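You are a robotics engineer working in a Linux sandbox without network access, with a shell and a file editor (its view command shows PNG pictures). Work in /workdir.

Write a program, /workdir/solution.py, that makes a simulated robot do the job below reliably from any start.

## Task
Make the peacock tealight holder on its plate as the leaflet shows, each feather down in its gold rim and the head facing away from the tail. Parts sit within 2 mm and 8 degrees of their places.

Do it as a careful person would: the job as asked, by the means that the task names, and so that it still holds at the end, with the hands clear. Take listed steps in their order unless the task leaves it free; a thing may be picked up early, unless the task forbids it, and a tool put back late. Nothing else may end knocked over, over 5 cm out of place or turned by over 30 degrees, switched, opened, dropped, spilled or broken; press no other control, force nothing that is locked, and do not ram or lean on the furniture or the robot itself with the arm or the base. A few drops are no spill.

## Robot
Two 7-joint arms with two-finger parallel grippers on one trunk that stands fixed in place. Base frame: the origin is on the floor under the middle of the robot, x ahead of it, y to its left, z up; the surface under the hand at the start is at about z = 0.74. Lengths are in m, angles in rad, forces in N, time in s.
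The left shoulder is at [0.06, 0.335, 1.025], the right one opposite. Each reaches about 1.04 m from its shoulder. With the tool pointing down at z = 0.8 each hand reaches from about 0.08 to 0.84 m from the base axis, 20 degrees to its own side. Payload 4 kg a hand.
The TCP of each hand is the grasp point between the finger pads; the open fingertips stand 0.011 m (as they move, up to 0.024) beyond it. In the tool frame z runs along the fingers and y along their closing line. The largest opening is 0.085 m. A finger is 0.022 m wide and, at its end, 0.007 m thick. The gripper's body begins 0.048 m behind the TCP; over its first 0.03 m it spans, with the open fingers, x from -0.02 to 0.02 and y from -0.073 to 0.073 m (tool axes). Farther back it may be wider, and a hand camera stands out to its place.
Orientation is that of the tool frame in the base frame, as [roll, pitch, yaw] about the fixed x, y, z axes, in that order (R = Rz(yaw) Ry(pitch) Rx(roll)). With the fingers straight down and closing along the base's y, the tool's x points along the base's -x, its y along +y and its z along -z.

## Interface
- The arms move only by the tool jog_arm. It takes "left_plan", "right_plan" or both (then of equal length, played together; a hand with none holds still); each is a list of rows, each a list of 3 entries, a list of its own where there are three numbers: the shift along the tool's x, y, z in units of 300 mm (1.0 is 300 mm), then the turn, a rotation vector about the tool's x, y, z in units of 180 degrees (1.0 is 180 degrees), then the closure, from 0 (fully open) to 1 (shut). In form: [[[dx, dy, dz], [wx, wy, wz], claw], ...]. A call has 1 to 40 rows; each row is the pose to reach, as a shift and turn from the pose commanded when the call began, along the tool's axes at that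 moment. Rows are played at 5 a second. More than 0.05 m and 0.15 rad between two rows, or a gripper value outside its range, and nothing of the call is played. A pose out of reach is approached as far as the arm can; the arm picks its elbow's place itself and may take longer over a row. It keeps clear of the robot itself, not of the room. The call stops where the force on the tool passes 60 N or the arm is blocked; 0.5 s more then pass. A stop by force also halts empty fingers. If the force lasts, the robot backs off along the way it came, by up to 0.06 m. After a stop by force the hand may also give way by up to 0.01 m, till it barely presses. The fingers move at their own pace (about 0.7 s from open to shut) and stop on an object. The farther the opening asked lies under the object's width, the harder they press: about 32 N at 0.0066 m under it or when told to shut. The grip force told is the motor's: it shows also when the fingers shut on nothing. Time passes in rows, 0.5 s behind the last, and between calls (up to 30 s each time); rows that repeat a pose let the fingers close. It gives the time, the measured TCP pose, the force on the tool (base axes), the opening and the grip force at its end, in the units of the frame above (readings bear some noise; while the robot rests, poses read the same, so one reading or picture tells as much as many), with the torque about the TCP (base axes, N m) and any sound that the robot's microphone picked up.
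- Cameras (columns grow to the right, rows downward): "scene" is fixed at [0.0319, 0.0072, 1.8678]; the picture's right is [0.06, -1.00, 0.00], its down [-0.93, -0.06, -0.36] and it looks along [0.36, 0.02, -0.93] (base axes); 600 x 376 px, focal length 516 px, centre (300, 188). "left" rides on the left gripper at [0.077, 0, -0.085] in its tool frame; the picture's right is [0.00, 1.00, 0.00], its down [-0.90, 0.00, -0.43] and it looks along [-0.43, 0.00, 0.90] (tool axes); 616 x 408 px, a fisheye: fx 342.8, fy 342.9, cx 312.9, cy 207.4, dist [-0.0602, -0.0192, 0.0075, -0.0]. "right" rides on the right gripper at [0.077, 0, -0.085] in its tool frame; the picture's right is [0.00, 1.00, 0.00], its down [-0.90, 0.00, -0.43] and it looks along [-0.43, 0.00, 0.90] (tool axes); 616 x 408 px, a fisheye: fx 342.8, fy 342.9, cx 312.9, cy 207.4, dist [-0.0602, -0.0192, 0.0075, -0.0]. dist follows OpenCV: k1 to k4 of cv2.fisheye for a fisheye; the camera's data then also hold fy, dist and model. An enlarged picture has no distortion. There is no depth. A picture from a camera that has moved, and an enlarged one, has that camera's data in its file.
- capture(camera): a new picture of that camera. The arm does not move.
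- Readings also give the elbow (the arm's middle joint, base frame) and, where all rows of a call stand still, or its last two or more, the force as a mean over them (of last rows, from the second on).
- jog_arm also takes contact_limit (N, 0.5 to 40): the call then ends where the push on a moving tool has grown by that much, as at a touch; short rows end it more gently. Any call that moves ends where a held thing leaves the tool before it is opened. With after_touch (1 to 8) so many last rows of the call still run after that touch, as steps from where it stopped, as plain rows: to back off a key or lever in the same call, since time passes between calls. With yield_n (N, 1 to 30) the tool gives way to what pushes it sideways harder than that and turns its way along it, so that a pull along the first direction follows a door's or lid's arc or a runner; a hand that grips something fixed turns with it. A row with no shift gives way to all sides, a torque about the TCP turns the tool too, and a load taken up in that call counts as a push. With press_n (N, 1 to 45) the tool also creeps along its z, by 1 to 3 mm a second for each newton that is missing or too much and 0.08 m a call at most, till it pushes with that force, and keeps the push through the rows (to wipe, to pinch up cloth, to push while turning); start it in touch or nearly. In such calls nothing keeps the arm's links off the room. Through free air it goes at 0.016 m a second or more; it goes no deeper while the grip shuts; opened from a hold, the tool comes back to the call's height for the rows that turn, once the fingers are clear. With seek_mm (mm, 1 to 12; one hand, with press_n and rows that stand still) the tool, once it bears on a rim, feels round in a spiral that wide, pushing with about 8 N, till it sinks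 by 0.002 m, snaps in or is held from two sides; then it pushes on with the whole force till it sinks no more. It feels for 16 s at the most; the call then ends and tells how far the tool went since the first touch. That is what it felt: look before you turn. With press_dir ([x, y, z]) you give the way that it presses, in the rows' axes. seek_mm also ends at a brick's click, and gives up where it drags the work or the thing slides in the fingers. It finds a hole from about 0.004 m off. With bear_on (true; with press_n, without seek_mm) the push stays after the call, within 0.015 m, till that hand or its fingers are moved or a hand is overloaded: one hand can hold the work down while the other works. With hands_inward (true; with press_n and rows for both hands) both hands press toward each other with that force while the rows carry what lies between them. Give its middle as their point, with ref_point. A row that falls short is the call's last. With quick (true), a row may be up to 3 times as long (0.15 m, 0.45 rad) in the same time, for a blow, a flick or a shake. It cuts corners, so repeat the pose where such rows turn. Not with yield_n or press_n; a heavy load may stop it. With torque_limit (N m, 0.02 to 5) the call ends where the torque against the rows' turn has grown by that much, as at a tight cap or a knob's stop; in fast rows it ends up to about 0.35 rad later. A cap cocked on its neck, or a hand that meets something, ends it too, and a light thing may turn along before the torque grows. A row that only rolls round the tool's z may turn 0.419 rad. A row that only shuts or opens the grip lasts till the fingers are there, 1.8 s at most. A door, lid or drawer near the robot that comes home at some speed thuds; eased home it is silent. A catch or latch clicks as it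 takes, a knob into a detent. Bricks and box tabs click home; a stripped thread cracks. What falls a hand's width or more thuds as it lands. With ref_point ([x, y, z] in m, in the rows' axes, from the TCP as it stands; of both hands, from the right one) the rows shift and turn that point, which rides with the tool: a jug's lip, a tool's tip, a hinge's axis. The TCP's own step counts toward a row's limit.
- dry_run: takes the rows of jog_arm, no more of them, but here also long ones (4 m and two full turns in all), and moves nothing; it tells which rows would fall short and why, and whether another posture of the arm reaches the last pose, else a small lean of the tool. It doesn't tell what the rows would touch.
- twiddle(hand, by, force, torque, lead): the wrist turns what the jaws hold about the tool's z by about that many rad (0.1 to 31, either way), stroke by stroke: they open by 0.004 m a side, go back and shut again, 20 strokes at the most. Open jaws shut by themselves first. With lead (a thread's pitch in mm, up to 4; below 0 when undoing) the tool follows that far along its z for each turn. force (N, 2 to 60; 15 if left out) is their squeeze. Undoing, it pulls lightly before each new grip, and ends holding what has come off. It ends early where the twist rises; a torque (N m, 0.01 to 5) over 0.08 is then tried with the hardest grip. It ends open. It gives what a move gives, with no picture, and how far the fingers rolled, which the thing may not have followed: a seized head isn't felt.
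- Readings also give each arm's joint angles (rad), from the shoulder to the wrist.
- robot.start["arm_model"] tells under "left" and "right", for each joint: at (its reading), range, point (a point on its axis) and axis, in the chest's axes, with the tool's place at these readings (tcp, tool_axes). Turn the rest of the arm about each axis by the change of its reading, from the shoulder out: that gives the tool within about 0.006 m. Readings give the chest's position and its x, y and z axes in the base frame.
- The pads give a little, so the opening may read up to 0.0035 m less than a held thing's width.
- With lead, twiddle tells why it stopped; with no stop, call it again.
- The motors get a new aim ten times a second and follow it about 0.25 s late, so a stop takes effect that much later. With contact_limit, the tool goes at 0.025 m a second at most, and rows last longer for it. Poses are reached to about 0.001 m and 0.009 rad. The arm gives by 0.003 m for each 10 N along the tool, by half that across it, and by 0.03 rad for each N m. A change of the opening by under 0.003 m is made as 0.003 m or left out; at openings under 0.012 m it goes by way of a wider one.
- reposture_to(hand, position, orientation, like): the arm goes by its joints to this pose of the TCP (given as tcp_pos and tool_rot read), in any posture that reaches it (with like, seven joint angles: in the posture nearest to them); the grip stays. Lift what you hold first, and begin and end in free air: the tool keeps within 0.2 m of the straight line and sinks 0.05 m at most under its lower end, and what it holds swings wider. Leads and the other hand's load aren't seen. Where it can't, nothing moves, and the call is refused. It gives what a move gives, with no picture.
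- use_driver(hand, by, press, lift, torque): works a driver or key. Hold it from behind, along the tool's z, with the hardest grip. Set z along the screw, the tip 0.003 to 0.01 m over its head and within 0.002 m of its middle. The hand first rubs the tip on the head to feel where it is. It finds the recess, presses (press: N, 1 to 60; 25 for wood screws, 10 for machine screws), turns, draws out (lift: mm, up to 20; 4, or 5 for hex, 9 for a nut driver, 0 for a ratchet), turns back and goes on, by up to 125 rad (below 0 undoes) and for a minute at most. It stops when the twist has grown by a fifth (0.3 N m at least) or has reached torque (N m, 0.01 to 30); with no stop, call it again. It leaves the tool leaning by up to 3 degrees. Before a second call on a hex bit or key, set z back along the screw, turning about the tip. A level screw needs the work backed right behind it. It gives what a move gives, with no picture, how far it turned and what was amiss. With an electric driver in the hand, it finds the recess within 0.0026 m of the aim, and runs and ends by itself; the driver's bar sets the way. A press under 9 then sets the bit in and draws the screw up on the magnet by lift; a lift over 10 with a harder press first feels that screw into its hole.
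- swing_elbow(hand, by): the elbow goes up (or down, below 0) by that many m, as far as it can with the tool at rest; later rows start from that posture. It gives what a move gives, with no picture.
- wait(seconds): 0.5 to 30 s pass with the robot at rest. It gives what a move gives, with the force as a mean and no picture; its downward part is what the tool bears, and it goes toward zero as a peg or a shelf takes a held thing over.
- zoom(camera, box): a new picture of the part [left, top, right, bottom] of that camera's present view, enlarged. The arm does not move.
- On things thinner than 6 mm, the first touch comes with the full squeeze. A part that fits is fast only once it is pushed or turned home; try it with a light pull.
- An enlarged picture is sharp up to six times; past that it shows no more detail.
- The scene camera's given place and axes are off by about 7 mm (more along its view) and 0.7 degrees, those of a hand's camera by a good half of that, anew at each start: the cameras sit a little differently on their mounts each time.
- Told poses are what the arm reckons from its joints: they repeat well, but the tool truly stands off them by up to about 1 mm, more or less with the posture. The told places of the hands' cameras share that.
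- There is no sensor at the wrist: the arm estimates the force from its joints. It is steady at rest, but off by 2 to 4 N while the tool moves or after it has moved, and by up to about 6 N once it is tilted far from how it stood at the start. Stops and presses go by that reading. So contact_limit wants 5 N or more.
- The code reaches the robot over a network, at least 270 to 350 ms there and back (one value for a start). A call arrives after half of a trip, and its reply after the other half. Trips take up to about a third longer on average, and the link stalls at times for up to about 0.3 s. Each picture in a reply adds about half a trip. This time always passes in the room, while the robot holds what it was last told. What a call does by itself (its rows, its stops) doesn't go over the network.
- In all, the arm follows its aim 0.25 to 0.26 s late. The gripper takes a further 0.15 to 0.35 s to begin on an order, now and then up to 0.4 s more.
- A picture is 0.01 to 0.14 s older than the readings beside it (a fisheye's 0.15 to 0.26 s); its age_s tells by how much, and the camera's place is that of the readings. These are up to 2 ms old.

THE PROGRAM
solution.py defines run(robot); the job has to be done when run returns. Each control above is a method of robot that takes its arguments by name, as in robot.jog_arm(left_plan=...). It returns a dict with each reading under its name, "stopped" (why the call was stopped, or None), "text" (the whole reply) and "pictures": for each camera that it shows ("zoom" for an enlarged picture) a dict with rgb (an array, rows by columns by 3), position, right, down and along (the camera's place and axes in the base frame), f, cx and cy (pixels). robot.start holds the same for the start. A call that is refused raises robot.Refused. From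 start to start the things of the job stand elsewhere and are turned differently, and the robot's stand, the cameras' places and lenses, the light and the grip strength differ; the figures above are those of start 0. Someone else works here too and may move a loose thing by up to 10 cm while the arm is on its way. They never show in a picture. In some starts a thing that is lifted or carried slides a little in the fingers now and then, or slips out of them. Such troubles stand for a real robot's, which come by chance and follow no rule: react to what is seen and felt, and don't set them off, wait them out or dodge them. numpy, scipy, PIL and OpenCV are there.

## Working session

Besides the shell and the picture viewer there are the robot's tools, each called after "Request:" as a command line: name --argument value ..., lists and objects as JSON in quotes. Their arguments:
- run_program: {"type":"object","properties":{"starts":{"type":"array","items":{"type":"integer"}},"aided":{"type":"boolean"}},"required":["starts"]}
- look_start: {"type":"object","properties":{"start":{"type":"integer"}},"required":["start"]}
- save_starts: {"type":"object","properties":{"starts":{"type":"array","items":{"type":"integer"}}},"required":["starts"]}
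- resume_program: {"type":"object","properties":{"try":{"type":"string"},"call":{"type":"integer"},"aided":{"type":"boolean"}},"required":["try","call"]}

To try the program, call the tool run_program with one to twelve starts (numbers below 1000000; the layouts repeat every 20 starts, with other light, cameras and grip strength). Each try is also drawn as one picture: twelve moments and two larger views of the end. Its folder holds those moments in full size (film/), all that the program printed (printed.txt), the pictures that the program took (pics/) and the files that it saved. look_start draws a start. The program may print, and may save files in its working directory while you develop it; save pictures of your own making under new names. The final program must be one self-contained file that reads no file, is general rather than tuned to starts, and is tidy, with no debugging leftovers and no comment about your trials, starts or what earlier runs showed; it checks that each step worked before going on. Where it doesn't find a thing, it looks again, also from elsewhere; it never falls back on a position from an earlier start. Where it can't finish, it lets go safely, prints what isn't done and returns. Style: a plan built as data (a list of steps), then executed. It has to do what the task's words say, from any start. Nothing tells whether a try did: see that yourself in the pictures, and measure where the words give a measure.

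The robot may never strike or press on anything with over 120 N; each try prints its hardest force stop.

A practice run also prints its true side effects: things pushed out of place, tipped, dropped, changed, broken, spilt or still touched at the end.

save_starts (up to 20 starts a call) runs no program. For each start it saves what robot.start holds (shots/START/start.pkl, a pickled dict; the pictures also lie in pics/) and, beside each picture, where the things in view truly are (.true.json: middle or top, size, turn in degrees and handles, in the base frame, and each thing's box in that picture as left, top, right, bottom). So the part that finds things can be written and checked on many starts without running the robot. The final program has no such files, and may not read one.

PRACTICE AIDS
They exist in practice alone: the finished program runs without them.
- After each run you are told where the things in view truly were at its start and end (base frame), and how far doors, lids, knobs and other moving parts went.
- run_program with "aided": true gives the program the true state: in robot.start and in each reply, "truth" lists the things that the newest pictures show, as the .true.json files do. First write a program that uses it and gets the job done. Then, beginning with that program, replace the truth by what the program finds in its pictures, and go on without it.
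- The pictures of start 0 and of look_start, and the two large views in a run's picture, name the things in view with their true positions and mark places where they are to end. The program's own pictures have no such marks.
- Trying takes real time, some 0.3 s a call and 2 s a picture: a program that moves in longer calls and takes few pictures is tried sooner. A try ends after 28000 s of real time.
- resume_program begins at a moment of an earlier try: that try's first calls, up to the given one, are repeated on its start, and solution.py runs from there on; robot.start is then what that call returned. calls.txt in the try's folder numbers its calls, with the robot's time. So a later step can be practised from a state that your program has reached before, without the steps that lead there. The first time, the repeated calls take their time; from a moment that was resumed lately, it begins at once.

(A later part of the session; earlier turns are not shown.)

```bash
cd /workdir; cat src/70_plan.py src/80_builder.py src/90_run.py
```

```text
# ---------------------------------------------------------------- the plan

@dataclass(frozen=True, eq=False)
class Slot:
    """One step of the leaflet: a part and its place, in the plate's frame."""
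    kind: Kind
    where: str
    seat: np.ndarray
    entry: float                # the height of the edge that the part has to pass
    drop: float = 0.0           # how far above its seat the fingers have to let it go
    holder: "Slot" = None       # the part that it stands in

    def __str__(self):
        return f"{self.kind.name} {self.where}"

    def holds(self, T):
        """Whether a part at this pose, in the plate's frame, sits in its place."""
        off = inv(self.seat) @ T
        askew = 0.0 if self.kind.form == "round" else abs(heading(off[:3, 0]))
        middle = moved(off, self.kind.middle) - self.kind.middle
        return (span(middle[:2]) < 1.8 * MM and -2.5 * MM < middle[2] < 1.8 * MM
                and angle_between(off[:3, 2], UP) < 5.5 * DEG and askew < 6 * DEG)


CUP_SLOT = Slot(CUP, "in the post", shift(z=POST_FLOOR), POST_TOP)
PLAN = [
    *[Slot(GREEN, f"in inner rim {n + 1}", INNER_RIMS[n], RIM_TOP) for n in range(5)],
    *[Slot(TEAL, f"in outer rim {n + 1}", OUTER_RIMS[n], RIM_TOP) for n in (0, 2, 4, 6)],
    *[Slot(BLUE, f"in outer rim {n + 1}", OUTER_RIMS[n], RIM_TOP) for n in (1, 3, 5)],
    *[Slot(kind, f"number {n + 1} on the post", shift(z=10 * n * MM), POST_TOP, POST_TOP + (1.5 - 10 * n) * MM)
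      for n, kind in enumerate((PURPLE_BANGLE, GOLD_BANGLE, PURPLE_BANGLE))],
    CUP_SLOT,
    Slot(TEALIGHT, "in the cup", shift(z=POST_FLOOR + CUP_FLOOR), POST_FLOOR + CUP_HEIGHT, holder=CUP_SLOT),
    Slot(HEAD, "in its socket", SOCKET, SOCKET_TOP),
]


# ---------------------------------------------------------------- doing the work

LOOKOUT_HEIGHT = 1.09
PARKING = {"left": (0.33, 0.52), "right": (0.33, -0.58)}
LOOKOUTS = {"left": ((0.30, 0.33), (0.52, 0.33), (0.52, 0.06), (0.30, 0.06)),
            "right": ((0.30, -0.44), (0.52, -0.44), (0.52, -0.18), (0.30, -0.18))}
TOUCH = 7.0             # N
SQUEEZE = 9 * MM        # how far under a part's width the fingers are told to close
ATTEMPTS = 16


class Builder:
    """Moves one arm at a time while the other is parked."""

    def __init__(self, robot):
        self.arms = [Arm(robot, side) for side in ("left", "right")]
        self.world = World()
        self.picks = defaultdict(list)  # slot -> the tool's poses at which a part was taken for it
        self.puzzles = []               # the arm and the spot of each close look that told nothing

    # ---- moving

    def travel(self, arm, goal):
        for other in self.arms:
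            if other is not arm:
                self.park(other)
        self.arm = arm
        self.follow(arm, goal)

    def park(self, arm):
        x, y = PARKING[arm.side]
        goal = tool_down((x, max(y, arm.chain.wall + 0.08), LOOKOUT_HEIGHT), -np.sign(y) * np.pi / 2)
        if span(arm.aim[:3, 3] - goal[:3, 3]) > 0.01:
            self.follow(arm, goal)

    def follow(self, arm, goal):
        """Takes the arm to the pose; where that fails, the next try goes another way or to another pose."""
        try:
            for T, joints in route(arm, goal, self.world.relief()):
                if not (arm.glide(T) if joints is None else arm.hop(T, joints)):
                    raise Trouble(f"the {arm.side} arm was stopped on its way: {arm.stopped or 'it fell short'}")
            arm.snags = 0
        except Trouble:
            self.check_load(arm)
            arm.snags += 1
            arm.chain.shunned += [joints for joints in [arm.chain.solve(goal)] if joints is not None]
            arm.raise_elbow()
            raise

    def by_turn(self):
        """The arms, the one at work first."""
        return sorted(self.arms, key=lambda arm: arm is not self.arm)

    # ---- getting to know the table

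    def look_around(self):
        """Wide views of the whole table."""
        views = []
        for arm in self.by_turn():
            for x, y in LOOKOUTS[arm.side]:
                poses = (tool_down((x, y, LOOKOUT_HEIGHT), np.pi + swing) for swing in (0, 0.3, -0.3, 0.6, -0.6))
                lookout = next(filter(arm.chain.reaches, poses), None)
                if lookout is not None:
                    self.travel(arm, lookout)
                    arm.set_opening(FULL_OPENING)
                    views.append(arm.look())
        return views

    def survey(self, views):
        """Finds the furniture, the plate and the loose things anew."""
        world = self.world
        world.find_furniture(views)
        for arm in self.arms:
            arm.chain.wall = moved(world.mat, (0, -MAT_HALF[1] - WALL_BEYOND_MAT, 0))[1]
        if not world.find_plate(views):
            raise Trouble("the plate was not found")
        world.things = [thing for thing in world.things if thing.pose is not None]
        for view in views:
            world.notice(view)

    def get_ready(self):
        """Surveys the table and calibrates both hand cameras."""
        world = self.world
        for arm in self.arms:
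            arm.glide(raised(arm.aim, max(LOOKOUT_HEIGHT - arm.aim[2, 3], 0)))
        views = balanced(self.look_around(), WORK_AREA + UP * world.felt)
        world.find_furniture(views)
        views = balanced(views, moved(world.mat, FELT.points))
        self.survey(views)
        heights = {arm: self.calibrate(arm) for arm in self.by_turn()}
        world.plate[2, 3] = np.mean(list(heights.values()))
        world.table = world.plate[2, 3] - PLATE_THICKNESS - MAT_THICKNESS
        for arm, height in heights.items():
            arm.lens.lift += world.plate[2, 3] - height
        world.find_furniture(views)
        for thing in [thing for thing in world.things if thing.kind is HEAD]:
            if thing in world.things:
                self.examine(thing)

    def calibrate(self, arm):
        """Calibrates an arm's camera on the plate; gives the height of the plate as that arm has it."""
        world, views = self.world, []
        for side, slant in ((2.0, (0.3, 0)), (np.pi, (0.15, 0)), (-2.0, (0.3, 0))):
            middle = moved(world.plate, (0.025, 0, 0))
            poses = viewpoints(arm, middle, [slant], 0.28, world.relief(), side)
            if poses:
                self.travel(arm, poses[0])
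                views.append(arm.look(middle, 0.15))
        if len(views) < 2:
            raise Trouble(f"the {arm.side} arm cannot look at the plate")
        plate, misfit = calibrate(arm.lens, views, arm.look(arm.aim[:3, 3], 0.085), world.plate)
        if misfit > 6:
            raise Trouble("the views of the plate do not agree")
        world.plate = raised(plate, world.plate[2, 3] - plate[2, 3])
        return plate[2, 3]

    def track_plate(self, views, reach=5 * MM, unseen=False, covered=()):
        """Brings the plate's pose up to date; says whether it is about where it was, or unseen if too little of it shows.

        Two views also tell how far off the camera's height is, and are corrected for that.
        """
        world, load = self.world, self.arm.load

        def hidden(view):
            held = [moved(view.tool @ load.pose, piece) for piece in load.kind.pieces] if load else []
            return view.gripper() | view.cover([*held, *covered, *world.seated_bodies()], 0.6 * MM / view.cell)

        give = (reach, reach, 2 * MM if len(views) > 1 else 1e-5, 1e-4, 1e-4, reach / 0.7)
        fit = align(PLATE_EDGES, "shine", views, world.plate, reach, give, hidden, exact=False)
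        if fit.expected < 25:
            return unseen
        if fit.support > 0.55:
            error = world.plate[2, 3] - fit.pose[2, 3]
            world.plate = raised(fit.pose, error)
            for view in views:
                view.told, view.tool = raised(view.told, error), raised(view.tool, error)
        return fit.support > 0.55

    def refind_plate(self, arm):
        """Looks for a plate that has been moved, from above its last place."""
        world = self.world
        for side in (np.pi, np.pi / 2, -np.pi / 2):
            poses = viewpoints(arm, moved(world.plate, (0.025, 0, 0)), [(0.15, 0)], 0.33, world.relief(), side)
            if not poses:
                continue
            self.travel(arm, poses[0])
            wide = arm.look()
            if world.find_plate([wide]) and self.track_plate([arm.look(moved(world.plate, (0.025, 0, 0)), 0.15)], 10 * MM):
                world.things = [thing for thing in world.things if not world.on_plate(thing.place)]
                return
        raise Trouble("the plate was lost from sight")

    def look_closely(self, point, radius, slants=((0.48, 0.26), (0.12, -0.26)), side=None):
        """Views of a spot from two angles, taken by whichever arm can get there.

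        Where such views have told nothing, the next are from another side, and then by the other arm.
        """
        relief, distance = self.world.relief(), max(0.21, 0.13 + 1.4 * radius)
        puzzled = [arm for arm, spot in self.puzzles if span((point - spot)[:2]) < 0.025]
        if puzzled and side is None:
            side = heading(self.arm.aim[:3, 0]) + 2.1
        options = product(((0.0,), (0.3, -0.3, 0.6, -0.6)), self.by_turn())
        for tilts, arm in sorted(options, key=lambda option: puzzled.count(option[1]) // 2):
            poses = viewpoints(arm, point, slants, distance, relief, side, tilts)
            if poses:
                views = []
                for T in poses:
                    self.travel(arm, T)
                    arm.set_opening(FULL_OPENING)
                    views.append(arm.look(point, radius))
                return views
        raise Trouble("a spot cannot be looked at")

    def note_look(self, point, telling):
        if telling:
            self.puzzles = [(arm, spot) for arm, spot in self.puzzles if span((point - spot)[:2]) > 0.025]
        else:
            self.puzzles.append((self.arm, point))

    # ---- finding parts

    def examine(self, thing):
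        """Looks closely at a loose thing; gives what is there, with its pose, or None."""
        world, kind = self.world, thing.kind
        views = self.look_closely(thing.place, kind.radius + (0.04 if thing.pose is None else 0.025))
        found = None
        if thing.pose is not None:
            fit = fit_part(world, kind, views, thing.pose, 3 * MM)
            if fit.support > 0.85 * thing.support:
                found = Thing(kind, moved(fit.pose, kind.middle), fit.pose, support=fit.support)
        if not found and kind.colour in PLATE_COLOURS and world.on_plate(thing.place):
            found = single_out(world, views, thing)
        found = found or identify(world, views, thing)
        world.forget(thing)
        world.notice(self.arm.look())
        self.note_look(thing.place, found)
        if found is None:
            return None
        world.add(found)
        if found.kind.form == "feather":
            T = face_up(found, views)
            if T is None:
                side = heading(found.pose[:3, 2])
                T = face_up(found, self.look_closely(found.place, 0.04, [(0.6, 0)], side))
            if T is None:
                raise Trouble("the side with the gem could not be told")
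            found.pose = T
        elif found.kind.is_ring and found.pose[2, 2] < 0:
            found.pose = turned_over(found.kind, found.pose)
        found.pose = levelled(world, found.kind, found.pose)
        return found

    def find(self, slot):
        """A part for the slot, freshly looked at; it may turn out to be seated already."""
        world, kind = self.world, slot.kind
        for _ in range(2):
            for _ in range(8):
                options = [thing for thing in world.things
                           if thing.kind is kind or thing.pose is None and thing.kind.colour == kind.colour]
                if not options:
                    break
                best = min(options, key=lambda thing: (
                    thing.kind is not kind, not world.on_plate(thing.place), thing.failures,
                    thing.pose is None and thing.sightings < 2, span(thing.place - self.arm.aim[:3, 3])))
                found = self.is_at(slot, best) and self.inspect(slot, best) or self.examine(best)
                if found and found.kind is kind:
                    found.failures = best.failures
                    return found
            self.search(kind)
        raise Trouble(f"no {kind.name} was found")

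    def search(self, kind):
        """Looks over the whole table and the plate for a part that has got lost."""
        world = self.world
        self.survey(self.look_around())
        self.refind_plate(self.arm)
        world.notice(self.arm.look())
        if kind.colour in PLATE_COLOURS:
            for spot in moved(world.plate, circle(0.05, 15 * MM, n=4)):
                if all(thing.kind is not kind or thing.sightings < 2 and thing.pose is None for thing in world.things):
                    self.examine(Thing(kind, spot))

    def is_at(self, slot, thing):
        return span((thing.place - moved(self.seat(slot), slot.kind.middle))[:2]) < 0.8 * slot.kind.radius

    def examine_neighbours(self, thing):
        for other in list(self.world.things):
            close = span((other.place - thing.place)[:2]) < thing.kind.radius + other.kind.radius + 25 * MM
            if close and other.pose is None and other.kind in PARTS and other in self.world.things:
                self.examine(other)

    # ---- picking up

    def seat(self, slot):
        """Where the slot's part belongs, in the base frame."""
        holder = self.world.seated.get(slot.holder, np.eye(4))
        return self.world.plate @ shift(*holder[:2, 3] / 2) @ slot.seat

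    def slot_for(self, kind):
        """The next slot that takes this kind of part."""
        return min((slot for slot in PLAN if slot.kind is kind), key=lambda slot: slot in self.world.seated)

    def target(self, slot):
        """Where the hand has to bring the slot's part."""
        return raised(self.seat(slot), slot.drop)

    def choose_grasp(self, thing, slot, ignoring=()):
        """An arm and a grasp, if possible one that also seats the part; twice None if there is none."""
        relief, seat, options = self.world.relief(thing, *ignoring), self.target(slot), []
        tried = [tool[:3, 2] for tool in self.picks[slot] if span((tool[:3, 3] - thing.place)[:2]) < 0.035]
        seating, moving = grasps(thing, seat, relief, tried)
        for candidates in (seating[:60], moving):
            for grasp, arm in product(candidates, self.arms):
                if options and grasp.cost > options[0][2].cost + 1:
                    break
                if not can_pick(arm, thing, grasp, relief):
                    continue
                tools = [thing.pose @ grasp.tool]
                if grasp.seats:
                    tools.append(seating_pose(arm, Load(thing.kind, grasp, inv(grasp.settled)), seat, relief))
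< truncated lines 319-327 >
... from seating this one; says whether anything seemed to."""
        world, seat = self.world, self.seat(slot)[:3, 3]
        near = [other for other in world.things if other is not thing and other.kind in PARTS
                and span((other.place - seat)[:2]) < 0.08 + other.kind.radius
                and world.body_of(other)[:, 2].max() > world.plate[2, 3] + RIM_TOP]
        grasp = near and self.choose_grasp(thing, slot, ignoring=near)[1]
        if not (grasp and grasp.seats):
            return False
        other = self.examine(min(near, key=lambda other: span((other.place - seat)[:2]) - other.kind.radius))
        if other:
            self.move_aside(other, *self.choose_grasp(other, self.slot_for(other.kind)))
        return True

    def move_aside(self, thing, arm, grasp):
        if grasp is None:
            self.drag(thing)
        else:
            self.pick(arm, thing, grasp)
            self.lay_down(arm)

    def drag(self, thing):
        """Draws a feather that the fingers cannot get round into the open, with their tips on top of it."""
        for arm in self.by_turn():
            poses = thing.kind.form == "feather" and dragging_poses(arm, thing, self.world)
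            if poses:
                self.travel(arm, raised(poses[0], 0.02))
                arm.set_opening(DRAG_OPENING)
                arm.glide(raised(poses[0], -2 * MM), pace=1.5 * MM, contact_limit=5.0)
                way = (poses[1] - poses[0])[:3, 3]
                arm.glide(shift(*way) @ arm.aim, pace=2 * MM, press_n=5.0)
                arm.glide(raised(arm.aim, 0.03), pace=0.01)
                thing.place, thing.pose = thing.place + way, shift(*way) @ thing.pose
                return
        raise Trouble(f"no grasp was found for the {thing.kind.name}")

    def topple(self, thing):
        """Pushes a feather that lies on its flank over, gem up; says whether there was room for that."""
        for arm in self.by_turn():
            poses = toppling_poses(arm, thing, self.world)
            if poses:
                self.travel(arm, raised(poses[0], 0.025))
                arm.set_opening(DRAG_OPENING)
                if arm.glide(poses[0], pace=4 * MM, rest=1, contact_limit=TOUCH):
                    arm.glide(poses[1], pace=2 * MM, contact_limit=TOUCH)
                arm.glide(raised(arm.aim, 0.03), pace=0.01)
                thing.place, thing.pose = thing.place + 0.6 * (poses[1] - poses[0])[:3, 3], None
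                return True
        return False

    def nudge(self, thing):
        """Frees a bangle that has caught on the post's edge; gripped there, it would clamp the post."""
        for arm in self.by_turn():
            poses = nudging_poses(arm, thing, self.world.plate, self.world.relief(thing))
            if poses:
                self.travel(arm, raised(poses[0], 0.02))
                arm.set_opening(DRAG_OPENING)
                arm.glide(poses[0], pace=3 * MM, contact_limit=TOUCH)
                if not arm.glide(poses[1], pace=1 * MM, rest=1, contact_limit=TOUCH):
                    arm.glide(shift(*poses[1][:2, 3] - arm.aim[:2, 3]) @ arm.aim, pace=1 * MM, rest=3, press_n=5.0)
                arm.glide(raised(arm.aim, 0.03), pace=0.01)
                return
        raise Trouble(f"the {thing.kind.name} on the post cannot be reached")

    def pick(self, arm, thing, grasp):
        world, kind, width = self.world, thing.kind, grasp.hold.width
        back = standoff(kind, grasp)
        self.travel(arm, backed(thing.pose @ grasp.tool, back))
        arm.set_opening(width + 2 * grasp.gap)
        fit = fit_part(world, kind, [arm.look(thing.place, kind.radius + 0.015)], thing.pose, 5 * MM, give=SLIDING)
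        if fit.support < CONVINCING:
            raise Trouble(f"the {kind.name} is no longer where it was")
        tool = fit.pose @ grasp.tool
        arm.glide(backed(tool, back - 12 * MM))
        reached = arm.glide(tool, pace=3 * MM, contact_limit=TOUCH)
        if reached:
            arm.set_opening(width - SQUEEZE)
            if arm.stopped:
                arm.glide(arm.aim, rest=1)
        if not reached or not (arm.gripping and arm.opening < width + 3.5 * MM):
            arm.set_opening(width + 2 * grasp.gap)
            arm.glide(backed(arm.aim, back))
            raise Trouble(f"the fingers did not close on the {kind.name}")
        missed = inv(arm.tcp) @ fit.pose @ grasp.tool
        held = shift(missed[0, 3], 0, missed[2, 3]) @ inv(grasp.settled)
        arm.load = Load(kind, grasp, held, held)
        world.forget(thing)
        if grasp.seats:
            seen = measure_load(arm.load, arm.look(thing.place, 0.06), search=True)
            if seen.support > CERTAIN:
                arm.load.pose = arm.load.taken = seen.pose
        below = world.relief().gap(moved(fit.pose, kind.body), WIDE)
        arm.glide(raised(arm.aim, 22 * MM - min(below, 0)), pace=0.01)
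        self.check_load(arm)

    def check_load(self, arm):
        """Makes sure that the hand still holds its part; if not, notes where that fell."""
        load = arm.load
        if load and arm.stopped:
            arm.glide(arm.aim, rest=2)
        if load and not arm.gripping:
            arm.load = None
            place = moved(arm.tcp @ load.pose, load.kind.middle)
            self.world.things.append(Thing(load.kind, np.r_[place[:2], self.world.ground(place) + 7 * MM], sightings=2))
            raise Trouble(f"the {load.kind.name} slipped out of the fingers")

    def watch_load(self, arm, slot):
        """Takes a picture round the held part and measures how it sits in the fingers."""
        load = arm.load
        view = arm.look(moved(arm.aim @ load.pose, load.kind.middle), 0.06)
        seen = measure_load(load, view, 0.0 if slot.drop else self.world.plate[2, 3] + slot.entry + 1.5 * MM)
        slid = moved(seen.pose, load.kind.middle) - moved(load.taken, load.kind.middle)
        if seen.support < CONVINCING or abs(slid[0]) > 1 * MM:
            arm.glide(raised(arm.aim, 0.015), pace=0.005)
            self.check_load(arm)
            raise Trouble(f"the {load.kind.name} has moved in the fingers")
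        load.pose = seen.pose
        return view

    # ---- putting down

    def line_up(self, arm, slot, height):
        """Brings the held part to a height over its seat; says whether the plate was seen where it should be."""
        for n, tolerance in enumerate(np.array([0.3, 0.45, 0.55, 0.65, 0.75]) * MM):
            view = self.watch_load(arm, slot)
            if not self.track_plate([view], (2.5 if n else 5) * MM, unseen=n > 0):
                return False
            part, seat = view.tool @ arm.load.pose, self.target(slot)
            if slot.kind.form == "round":
                seat = pose(upright(part)[:3, :3], seat[:3, 3])
            goal = raised(seat, height)
            off = untwist(inv(goal) @ part)
            if span(off[:2]) < tolerance and abs(off[2]) < 1.5 * MM and span(off[3:]) < 1.5 * DEG:
                break
            arm.glide(goal @ inv(part) @ arm.aim, pace=0.01, rest=1)
            self.check_load(arm)
        return True

    def insert(self, arm, slot):
        """Lowers the held part into its seat; says whether it got there."""
        world, depth = self.world, slot.entry - slot.seat[2, 3] - slot.drop
        for _ in range(4):
            tool = seating_pose(arm, arm.load, self.target(slot), world.relief(), -0.5 * MM)
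            if tool is None:
                return False
            self.travel(arm, raised(tool, depth + 25 * MM))
            if not self.line_up(arm, slot, depth + 3 * MM):
                arm.glide(raised(arm.aim, 0.04))
                self.refind_plate(arm)
                continue
            height = (arm.tcp @ arm.load.pose)[2, 3] - self.target(slot)[2, 3]
            arm.glide(raised(arm.aim, -height - 0.3 * MM), pace=1.2 * MM, contact_limit=TOUCH)
            self.check_load(arm)
            if (arm.tcp @ arm.load.pose)[2, 3] - self.target(slot)[2, 3] < max(1.5 * MM, depth - 6 * MM):
                return True
            arm.glide(raised(arm.aim, 0.02), pace=0.005)
        return False

    def let_go(self, arm):
        """Opens the fingers a little and draws them clear; gives the part as a loose thing."""
        load, arm.load = arm.load, None
        T = arm.tcp @ load.pose
        if load.kind.is_ring:
            arm.set_opening(load.grasp.hold.width - 2 * MM, rest=4)     # it springs back round before it falls
        arm.set_opening(load.grasp.hold.width + 2 * load.kind.gaps[-1])
        level = angle_between(T[:3, 2], UP) < 15 * DEG
        if not level:
            arm.glide(drawn_aside(arm.aim), pace=0.004)
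        arm.glide(backed(arm.aim, standoff(load.kind, load.grasp)), pace=0.01)
        thing = Thing(load.kind, moved(T, load.kind.middle), T if level else None, sightings=2)
        self.world.things.append(thing)
        return thing

    def lay_down(self, arm):
        """Lays the held part on the felt, as nearly upright as the hand can, where an arm can take it on."""
        world, kind = self.world, arm.load.kind
        seat = self.seat(self.slot_for(kind))

        def reaches(other, point):
            return any(other.chain.reaches(tool_down(point + 0.03 * UP, side)) for side in (2.0, -2.0))

        spots = free_spots(world, kind, seat[:3, 3])
        placers = [other for other in self.arms if reaches(other, seat[:3, 3])] or self.arms
        handy = [spot for spot in spots if any(reaches(other, spot) for other in placers)]
        tool = laying_pose(arm, handy[:8], world.relief())
        if tool is None:
            tool = laying_pose(arm, spots, world.relief())
        if tool is None:
            raise Trouble(f"no place was found to lay the {kind.name} down")
        self.travel(arm, raised(tool, 0.03))
        arm.glide(raised(tool, 8 * MM), pace=0.005, contact_limit=TOUCH)
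        arm.glide(tool, pace=1.5 * MM, contact_limit=TOUCH)
        self.check_load(arm)
        self.let_go(arm)

    # ---- checking

    def inspect(self, slot, thing=None):
        """Looks at the slot; gives the part that is there, if any, and notes it as seated or as loose."""
        world, kind = self.world, slot.kind
        world.seated.pop(slot, None)
        for _ in range(2):
            views = self.look_closely(moved(self.seat(slot), kind.middle), 0.065)
            if self.track_plate(views, covered=[moved(self.seat(slot), kind.body)]):
                break
            self.refind_plate(self.arm)
        fit = fit_seated(world, slot, views, self.seat(slot))
        found = Thing(kind, moved(fit.pose, kind.middle), fit.pose, support=fit.support)
        if fit.support > CONVINCING and kind.form == "feather":
            found.pose = face_up(found, views)
        telling = fit.support > CONVINCING and found.pose is not None
        self.note_look(self.seat(slot)[:3, 3], telling)
        if not telling:
            return None
        world.forget(thing)
        world.add(found)
        if slot.holds(inv(world.plate) @ found.pose):
            world.forget(found)
            world.seated[slot] = inv(world.plate) @ found.pose
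        return found

    def review(self):
        """Checks that everything seated so far, and not covered by a later part, is still in its place."""
        world = self.world
        self.refind_plate(self.arm)
        views = self.look_closely(moved(world.plate, (0.025, 0, 0.01)), 0.14, ((0.4, 0.2), (0.2, -0.2)))
        self.track_plate(views)
        for slot in list(world.seated):
            covered = any(span((other.seat - slot.seat)[:2, 3]) < 1 * MM and other.seat[2, 3] > slot.seat[2, 3]
                          for other in world.seated)
            if not covered:
                fit = fit_seated(world, slot, views, world.plate @ world.seated[slot])
                if fit.support < CONVINCING or not slot.holds(inv(world.plate) @ fit.pose):
                    self.inspect(slot)

    # ---- one step

    def attempt(self, slot):
        """Takes a part and seats it, or does what makes that possible in the next attempt."""
        thing = self.find(slot)
        if slot in self.world.seated:
            return
        self.examine_neighbours(thing)
        thing.failures += 1
        tilt = angle_between(thing.pose[:3, 2], UP) / DEG
        if slot.kind.is_ring and self.is_at(slot, thing) and tilt < 30 and thing.failures % 4:
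            self.nudge(thing)
            return
        if slot.kind.form == "feather" and 75 < tilt < 105 and thing.failures % 2 and self.topple(thing):
            return
        arm, grasp = self.choose_grasp(thing, slot)
        seats = grasp is not None and grasp.seats
        if not seats and self.clear_seat(slot, thing):
            return
        if grasp is not None:
            self.picks[slot].append(thing.pose @ grasp.tool)
        if not seats:
            self.move_aside(thing, arm, grasp)
            return
        self.pick(arm, thing, grasp)
        if self.insert(arm, slot):
            self.inspect(slot, self.let_go(arm))
        else:
            self.lay_down(arm)
            self.refind_plate(arm)
            self.world.notice(arm.look())

    def free_hands(self):
        """Puts down whatever a hand still holds."""
        for arm in self.arms:
            try:
                self.check_load(arm)
                if arm.load:
                    self.lay_down(arm)
            except Trouble:
                if arm.load:
                    drop = self.world.relief().gap(moved(arm.tcp, arm.extent()), NEAR)
                    arm.glide(raised(arm.aim, -drop), pace=0.004, contact_limit=TOUCH)
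                    self.let_go(arm)


def persist(action, what):
    """Tries an action a few times; says whether it went through."""
    for _ in range(3):
        try:
            action()
            return True
        except Trouble as trouble:
            print(f"{what}: {trouble}")
    return False


def execute(builder, plan):
    """Works on the first step that is not done, until a last look finds all of them done."""
    seated, attempts = builder.world.seated, dict.fromkeys(plan, 0)
    while len(seated) < len(plan):
        slot = next(slot for slot in plan if slot not in seated)
        attempts[slot] += 1
        if attempts[slot] > ATTEMPTS:
            return
        try:
            builder.attempt(slot)
        except Trouble as trouble:
            print(f"{slot}: {trouble}")
            builder.free_hands()
        if len(seated) == len(plan):
            persist(builder.review, "the last look")


def run(robot):
    builder = Builder(robot)
    if persist(builder.get_ready, "the survey"):
        execute(builder, PLAN)
    for arm in builder.by_turn():
        persist(lambda: builder.park(arm), "parking")
    undone = [str(slot) for slot in PLAN if slot not in builder.world.seated]
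    print("Not done: " + "; ".join(undone) if undone else "The peacock tealight holder is finished.")
```

```bash
cd /workdir; sed -n 310,330p src/80_builder.py; cat src/60_grasp.py src/65_examine.py
```

```text
    def drag(self, thing):
        """Draws a feather that the fingers cannot get round into the open, with their tips on top of it."""
        for arm in self.by_turn():
            poses = thing.kind.form == "feather" and dragging_poses(arm, thing, self.world)
            if poses:
                self.travel(arm, raised(poses[0], 0.02))
                arm.set_opening(DRAG_OPENING)
                arm.glide(raised(poses[0], -2 * MM), pace=1.5 * MM, contact_limit=5.0)
                way = (poses[1] - poses[0])[:3, 3]
                arm.glide(shift(*way) @ arm.aim, pace=2 * MM, press_n=5.0)
                arm.glide(raised(arm.aim, 0.03), pace=0.01)
                thing.place, thing.pose = thing.place + way, shift(*way) @ thing.pose
                return
        raise Trouble(f"no grasp was found for the {thing.kind.name}")

    def topple(self, thing):
        """Pushes a feather that lies on its flank over, gem up; says whether there was room for that."""
        for arm in self.by_turn():
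            poses = toppling_poses(arm, thing, self.world)
            if poses:
                self.travel(arm, raised(poses[0], 0.025))
# ---------------------------------------------------------------- grasps

DRAG_OPENING = 3 * MM
LEANS = np.array([50, 43, 35, 20, 0]) * DEG     # how far the tool may lean to lay a part down, the best first


@dataclass
class Grasp:
    hold: Hold
    tool: np.ndarray        # the tool's pose in the part's frame
    settled: np.ndarray     # the same once the fingers have squared the part up
    gap: float              # between each open pad and the part
    cost: float
    seats: bool             # whether it is meant to seat the part, or only to move it


@dataclass
class Load:
    """What a hand holds."""
    kind: Kind
    grasp: Grasp
    pose: np.ndarray        # in the tool frame, as last seen
    taken: np.ndarray = None    # the same, as the fingers closed

    def clearance(self, relief, tool):
        return clearance(relief, tool, self.grasp.hold.width, self.kind.gaps[-1])


def clearance(relief, tool, width, gap):
    """How far the hand, with the fingers anywhere between open and closed, stays clear of things."""
    return min(relief.gap(moved(tool, finger_points(width, gap)), NEAR),
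               relief.gap(moved(tool, hand_points(width + 2 * gap)), WIDE) - 2 * MM)


def standoff(kind, grasp):
    """How far the tool draws back from a grasp to be clear of the part."""
    return fingertip(grasp.hold.width) - moved(inv(grasp.tool), kind.body)[:, 2].min() + 18 * MM


def laid(held, limit):
    """The tool's turn that has its part as nearly upright as a lean within the limit allows."""
    back = unit(np.cross(held[:3, 2], -UP)) * max(lean(held) - limit, 0)
    return pose(spin(back) @ held[:3, :3])


def pinches(kind, hold, frame):
    """Where the tool, turned as the frame, may stand on the hold without snagging, and over how many mm its pads bear there."""
    tips = lattice(np.arange(-6, 7, 3), (0,), np.arange(-8, 12.1, 1)) * MM
    line, body = (moved(inv(frame), points) - tips[:, None] for points in (hold.line, kind.body))
    bearing = ((np.abs(line[..., 0]) < PAD_HALF_WIDTH - 2 * MM) & (line[..., 2] < -0.4 * MM)).sum(1)
    x, y, z = np.abs(body[..., 0]), np.abs(body[..., 1]) - hold.width / 2, body[..., 2]
    snags = (x < 13 * MM) & (z < 0) & (1.5 * MM < y) & (y < 25 * MM)
    snags |= (x < 22 * MM) & ((z < -36 * MM) & (y > -4 * MM) | (z < -43 * MM - fingertip(hold.width)))
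    usable = np.isfinite(looseness(bearing)) & ~snags.any(1)
    return tips[usable] - (0, 0, fingertip(hold.width)), bearing[usable]


def looseness(bearing):
    """What it costs to have the pads bear over only so many mm."""
    return np.where(bearing >= 4, 1.5 * np.maximum(6 - bearing, 0) - 0.3 * np.minimum(bearing, 9), np.inf)


def tightness(gaps, least, ample):
    """What it costs to pass things so closely."""
    return np.where(gaps > least, 2 * np.maximum(ample - gaps, 0) / MM, np.inf)


def grasps(thing, seat, relief, tried):
    """The grasps on a thing where it lies, cheapest first: those that can seat it, and those that can move it.

    A grasp costs more from a direction that has been tried on it more than once.
    """
    kind, seating, moving = thing.kind, [], []
    for hold, side, pitch in product(kind.holds, (1, -1), swings(10)):
        y = side * hold.axis
        z = spin(y * pitch) @ unit(hold.line[0] - hold.line[-1])
        frame = pose(np.c_[np.cross(y, z), y, z], hold.line.mean(0))
        if lean(thing.pose @ frame) > 66 * DEG:
            continue
        places, bearing = pinches(kind, hold, frame)
        if not len(places):
            continue
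        costs = hold.cost + hold.fussy * abs(pitch) / DEG + np.abs(places[:, 0]) / (4 * MM) + lean(thing.pose @ frame) / (30 * DEG)
        fingers = finger_points(hold.width, kind.gaps[-1]) + places[:, None]
        up = laid(frame, LEANS[0])[2, :3]
        fall = (moved(inv(frame), kind.body) @ up).min() - (fingers @ up).min(1)
        toppling = max(lean(frame) - 45 * DEG, 0) / (2 * DEG) + tightness(-fall, -np.inf, 1 * MM)
        uses = [(moving, lean(frame) / (30 * DEG) + toppling)]
        glancing = angle_between(moved(frame, CAMERA[:3, 3] - UP * 0.02), UP)
        if lean(frame) < 52 * DEG and glancing < 62 * DEG:
            gaps = relief.gap(moved(seat @ frame, fingers), NEAR)
            uses.append((seating, (lean(frame) + max(glancing - 40 * DEG, 0)) / (8 * DEG) + tightness(gaps, 0.9 * MM, 1.5 * MM)))
        for (narrowing, gap), roll in product(enumerate(kind.gaps), np.array([0, 12, -12]) * DEG):
            rolled = frame @ turn("x", roll)
            gaps = relief.gap(moved(thing.pose @ rolled, finger_points(hold.width, gap) + places[:, None]), NEAR)
            repeats = sum(angle_between((thing.pose @ rolled)[:3, 2], way) < 7 * DEG for way in tried)
            picking = (costs + 3 * narrowing + abs(roll) / (4 * DEG) + 3 * max(repeats - 1, 0)
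                       + tightness(gaps, 0.8 * MM, 2.5 * MM) + looseness(bearing - abs(roll) * hold.width / 2 / MM))
            for found, extra in uses:
                best = (picking + extra).argmin()
                if np.isfinite(picking[best] + extra[best]):
                    place = shift(*places[best])
                    found.append(Grasp(hold, rolled @ place, frame @ place, gap, picking[best] + extra[best], found is seating))
    return [sorted(found, key=lambda grasp: grasp.cost) for found in (seating, moving)]


def can_pick(arm, thing, grasp, relief):
    tool, back = thing.pose @ grasp.tool, standoff(thing.kind, grasp)
    return (all(clearance(relief, backed(tool, part), grasp.hold.width, grasp.gap) > 0.5 * MM for part in np.linspace(0, back, 5))
            and all(map(arm.chain.reaches, (tool, backed(tool, back), raised(tool, 0.03)))))


def dragging_poses(arm, thing, world):
    """The tool's poses on top of a hemmed-in part, before and after drawing it into the open; None if there are none."""
    relief, body = world.relief(thing), moved(thing.pose, thing.kind.body)
    top = np.r_[thing.place[:2], body[:, 2].max() + fingertip(DRAG_OPENING)]

    def room(way):
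        free = (all(relief.gap(body + way * share, 0) > -2.5 * MM for share in (0.25, 0.5, 0.75, 1))
                and moved(inv(world.mat), thing.place + way)[0] > -MAT_HALF[0] - TABLE_BEFORE_MAT + 12 * MM)
        return free * sum(relief.gap(body + way, margin) > -2.5 * MM for margin in np.arange(2, 26, 2) * MM)

    for way in sorted(filter(room, circle(0.025, n=16)), key=room, reverse=True):
        tools = (tool_down(top + way * share, heading(arm.aim[:3, 0]) + swing) for share in (0, 0.15, 0.3) for swing in swings(15))
        options = ([tool, shift(*way) @ tool, raised(tool, 0.02)] for tool in tools)
        poses = handiest(arm, (poses for poses in options if all(clearance(relief, T, DRAG_OPENING, 0) > 2.5 * MM for T in poses)))
        if poses:
            return poses[:2]
    return None


def toppling_poses(arm, thing, world):
    """The tool's poses before and after pushing a feather from its flank onto its back; None without level felt to fall on."""
    relief, body = world.relief(thing), moved(thing.pose, thing.kind.body)
    way, height = unit(-thing.pose[:3, 2] * (1, 1, 0)), np.ptp(thing.kind.body[:, 1])
    if (any(world.ground(thing.place + way * far) != world.felt for far in (-10 * MM, height + 15 * MM))
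            or any(relief.gap(body + way * height * share, 0) < -2.5 * MM for share in (0.25, 0.5, 0.75, 1))):
        return None
    face = np.r_[moved(thing.pose, 2 * thing.kind.middle * UP)[:2], world.felt + height - 3 * MM + fingertip(DRAG_OPENING)]
    ends = [face + way * (far - DRAG_OPENING / 2 - PAD_THICKNESS) for far in (-3 * MM, height / 2 + 6 * MM)]
    options = ([tool_down(end, heading(way) + side) for end in ends] for side in (np.pi / 2, -np.pi / 2))
    return handiest(arm, (poses for poses in options if all(clearance(relief, T, DRAG_OPENING, 0) > 0.5 * MM for T in poses)))


def nudging_poses(arm, thing, plate, relief):
    """The tool's poses over the high side of a bangle that has caught on the post, and after pressing that side down."""
    top = moved(thing.pose, thing.kind.body)[:, 2].max() + 1 * MM
    high = unit(-thing.pose[:3, 2] * (1, 1, 0))
    ends = (np.r_[thing.place[:2], top] + 27 * MM * high, plate[:3, 3] + UP * (POST_TOP + 1.5 * MM) + 30 * MM * high)
    options = ([tool_down(end + UP * fingertip(DRAG_OPENING), heading(high) + swing) for end in ends] for swing in swings(45))
    return handiest(arm, (poses for poses in options if all(clearance(relief, T, DRAG_OPENING, 0) > 0 for T in poses)))


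def seating_pose(arm, load, seat, relief, least=0.5 * MM):
    """A clear pose of the tool that has its load in the seat, or None; round parts may be turned any way."""
    turns = [0.0]
    if load.kind.form == "round":
        turns = heading(arm.aim[:3, 0]) - heading((seat @ inv(load.pose))[:3, 0]) + swings(15)
    tools = (seat @ turn("z", angle) @ inv(load.pose) for angle in turns)
    poses = handiest(arm, ([tool, raised(tool, 0.06)] for tool in tools if load.clearance(relief, tool) > least))
    return poses[0] if poses else None


def free_spots(world, kind, near):
    """Spots on the felt with room for a part and the hand, the best first."""
    relief, inset = world.relief(), MAT_HALF - kind.radius - 12 * MM
    spots = moved(world.mat, lattice(*[np.arange(-half, half, 0.01) for half in inset], (0,)))
    room = sum((relief.gap(spots[:, None], kind.radius + margin) > -1 * MM) for margin in np.array([2, 8, 14, 20, 30, 40]) * MM)
    edge = (inset - np.abs(moved(inv(world.mat), spots)[:, :2])).min(1)
    costs = np.linalg.norm(spots - near, axis=1) - 0.07 * room - 3 * np.minimum(edge, 0.04)
    chosen = []
    for spot in spots[room > 0][np.argsort(costs[room > 0])]:
        if all(span(spot - other) > 0.05 for other in chosen):
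            chosen.append(spot)
    return chosen


def drawn_aside(tool):
    """The tool moved level toward where it leans, from under a part that it has let go."""
    return pose(None, unit(-tool[:3, 2] * (1, 1, 0)) * 0.022) @ tool


def laying_pose(arm, spots, relief):
    """A clear pose of the tool that has its load on one of the spots, as nearly upright as can be; or None."""
    load, held = arm.load, inv(arm.load.pose)
    fingers = finger_points(load.grasp.hold.width, load.kind.gaps[-1])
    for limit, spot in product(dict.fromkeys(np.minimum(LEANS, lean(held))), spots):
        leaning = laid(held, limit)
        part = moved(leaning @ load.pose, load.kind.body)
        lowest = min(part[:, 2].min(), moved(leaning, fingers)[:, 2].min() - 0.7 * MM)
        leaning = shift(*-part.mean(0)[:2], -lowest) @ leaning
        tools = (shift(*spot) @ turn("z", angle) @ leaning
                 for angle in heading(arm.aim[:3, 0]) - heading(leaning[:3, 0]) + swings(30))
        options = ([tool, drawn_aside(tool), raised(tool, 0.04)] for tool in tools)
        poses = handiest(arm, (poses for poses in options if all(load.clearance(relief, T) > 0.5 * MM for T in poses)))
        if poses:
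            return poses[0]
    return None


# ---------------------------------------------------------------- parts seen from close by

CONVINCING, CERTAIN = 0.45, 0.6     # the support from which a fit is believed, and from which it overrules what was expected


def turned_over(kind, T):
    return T @ shift(z=2 * kind.middle[2]) @ turn("x", np.pi)


def hidden_by(world, kind, T, but=None):
    """Gives the mask, for any view, of the fingers and of the things on the plate that are tall enough to hide the part."""
    heights = moved(T, kind.body)[:, 2]
    level = heights.min() + 4 * MM if kind.is_ring else heights.max() - 4 * MM
    bodies = [moved(world.plate, POST)] + world.seated_bodies(but)
    return lambda view: view.gripper() | view.cover([body for body in bodies if body[:, 2].max() > level])


def fit_part(world, kind, views, start, reach, but=None, **options):
    """Aligns what can be seen of a part's outline."""
    model, colour = kind.outline
    blind = hidden_by(world, kind, start, but)
    if kind.form == "feather" and world.on_plate(start[:3, 3]):
        model = Sunk(model, world.plate[2, 3] + RIM_TOP + 1.5 * MM)
    elif colour == "any" and world.on_plate(start[:3, 3]):
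        model, colour = kind.shape, kind.colour     # among the plate's many edges only its colour tells it
    fit = align(model, colour, views, start, reach, blind=blind, **options)
    if colour == "shine" and fit.support < CERTAIN:     # a rim only shines while it is about level
        colours = [kind.colour] + ["any"] * (angle_between(start[:3, 2], UP) > 15 * DEG)
        fit = best_of([fit] + [align(kind.shape, colour, views, start, reach, blind=blind, **options) for colour in colours])
    return fit


def fit_seated(world, slot, views, seat):
    """The best fit of a slot's part in its seat, or stuck anywhere on the way down to it."""
    kind, heights = slot.kind, np.arange(0, slot.entry - slot.seat[2, 3] + 2 * MM, 4 * MM)
    level = fit_part(world, kind, views, seat, 3 * MM, slot, give=SLIDING)
    free = best_of(fit_part(world, kind, views, raised(seat, height), 4 * MM, slot) for height in heights)
    if kind.face and max(level.support, free.support) > CONVINCING:
        return best_of(align(kind.face, "any", views, fit.pose, 1 * MM, blind=hidden_by(world, kind, seat, slot))
                       for fit in (level, free))
    return level if free.support < level.support + 0.15 else free


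def identify(world, views, thing):
    """The part of the thing's colour that both views show near its place, or None."""
    colour, patches = thing.kind.colour, []
    for view in views:
        contours = view.blobs(colour, ~world.blind(view) & ~world.fixtures(view, colour))
        contours = [c for c in contours if cv2.contourArea(cv2.convexHull(c)) * view.cell ** 2 > 120 * MM ** 2]
        aim = view.project(thing.place).tolist()
        patches.append(sorted(contours, key=lambda c: -cv2.pointPolygonTest(cv2.convexHull(c), aim, True))[:2])
    for contours in product(*patches):
        fits = [(kind, fit_part(world, kind, views, T, 3 * MM)) for kind in PARTS if kind.colour == colour
                for misfit, T in poses_within(kind, views, contours)[:4] if misfit < 1.6 * MM]
        fits = [(kind, fit) for kind, fit in fits if fit.support > CONVINCING and rests(world, kind, fit.pose)]
        if fits:
            kind, fit = max(fits, key=lambda pair: pair[1].support)
            return Thing(kind, moved(fit.pose, kind.middle), fit.pose, support=fit.support)
    return None


def single_out(world, views, thing):
    """A part on the plate whose colour the plate's own gold and its glare have too, or None."""
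    kind = thing.kind
    likeness = [np.maximum(view.map(kind.colour), view.map("wood") * (kind is CUP)) for view in views]
    evidence = [np.where(alike > 0.5, ~world.fixtures(view, kind.colour), -1) * ~world.blind(view)
                for view, alike in zip(views, likeness)]
    near = np.r_[thing.place[:2], world.plate[2, 3] + POST_TOP]
    fit = best_of(fit_part(world, kind, views, T, 4 * MM) for T in poses_covering(kind, views, evidence, near)[:5])
    bodies = [moved(fit.pose, piece) for piece in kind.shape.pieces]
    unexplained = np.concatenate([layer[view.cover(bodies)] for view, layer in zip(views, evidence)])
    if fit.support > CERTAIN and unexplained.mean() > 0.1 and rests(world, kind, fit.pose):
        return Thing(kind, moved(fit.pose, kind.middle), fit.pose, support=fit.support)
    return None


def rests(world, kind, T):
    """Whether a pose has the part at a height where it could lie."""
    return -6 * MM < moved(T, kind.body)[:, 2].min() - world.table < 0.08


def face_up(thing, views):
    """The pose with the feather's gem on its z side, or None if no view shows a face."""
    kind, votes = thing.kind, []
    for view, (sign, T) in product(views, ((1, thing.pose), (-1, turned_over(kind, thing.pose)))):
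        gem = moved(T, circle(1.5 * MM, 2 * kind.middle[2], n=12))
        facing = unit(view.eye - gem.mean(0)) @ T[:3, 2]
        if facing > 0.3:
            votes.append(sign * facing * (0.6 - sample(view.map(kind.colour), view.project(gem)).mean()))
    if abs(sum(votes)) < 0.1:
        return None
    return thing.pose if sum(votes) > 0 else turned_over(kind, thing.pose)


def levelled(world, kind, T):
    """The pose set exactly on the ground if it is nearly so."""
    ground = world.ground(T[:3, 3])
    if angle_between(T[:3, 2], UP) < 4 * DEG and abs(T[2, 3] - ground) < 2 * MM:
        middle = moved(T, kind.middle)
        return pose(upright(T)[:3, :3], (*middle[:2], ground + kind.middle[2])) @ shift(*-kind.middle)
    return T


def measure_load(load, view, sunk_to=0.0, search=False):
    """Fits a held part, in the tool frame, near where it was taken; its height and tilt there count as known."""
    kind = load.kind
    squeeze = np.diag([1, min(view.opening / load.grasp.hold.width, 1), 1, 1])
    shape = kind.outline[0] if kind.outline[1] == "any" else kind.shape
    model = Sunk(Squeezed(shape, inv(load.taken) @ squeeze @ load.taken), sunk_to)
    starts = [view.tool @ load.taken]
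    z = starts[0][:3, 2]
    x = unit(np.cross(view.tool[:3, 1], z))
    give = (0.003, 0.001, 1e-5, 1e-4, 1e-4, {"feather": 0.2, "head": 0.02, "round": 1e-4}[kind.form])

    def fit(colour, start, reach):
        return align(model, colour, [view], start, reach, give, View.gripper, axes=np.c_[x, np.cross(z, x), z])

    if search:
        starts.append(fit(kind.colour if kind.form == "round" else "shade", starts[0], 3 * MM).pose)
    best = best_of(fit("any", start, 1.2 * MM) for start in starts)
    return Fit(inv(view.tool) @ best.pose, best.support)
```

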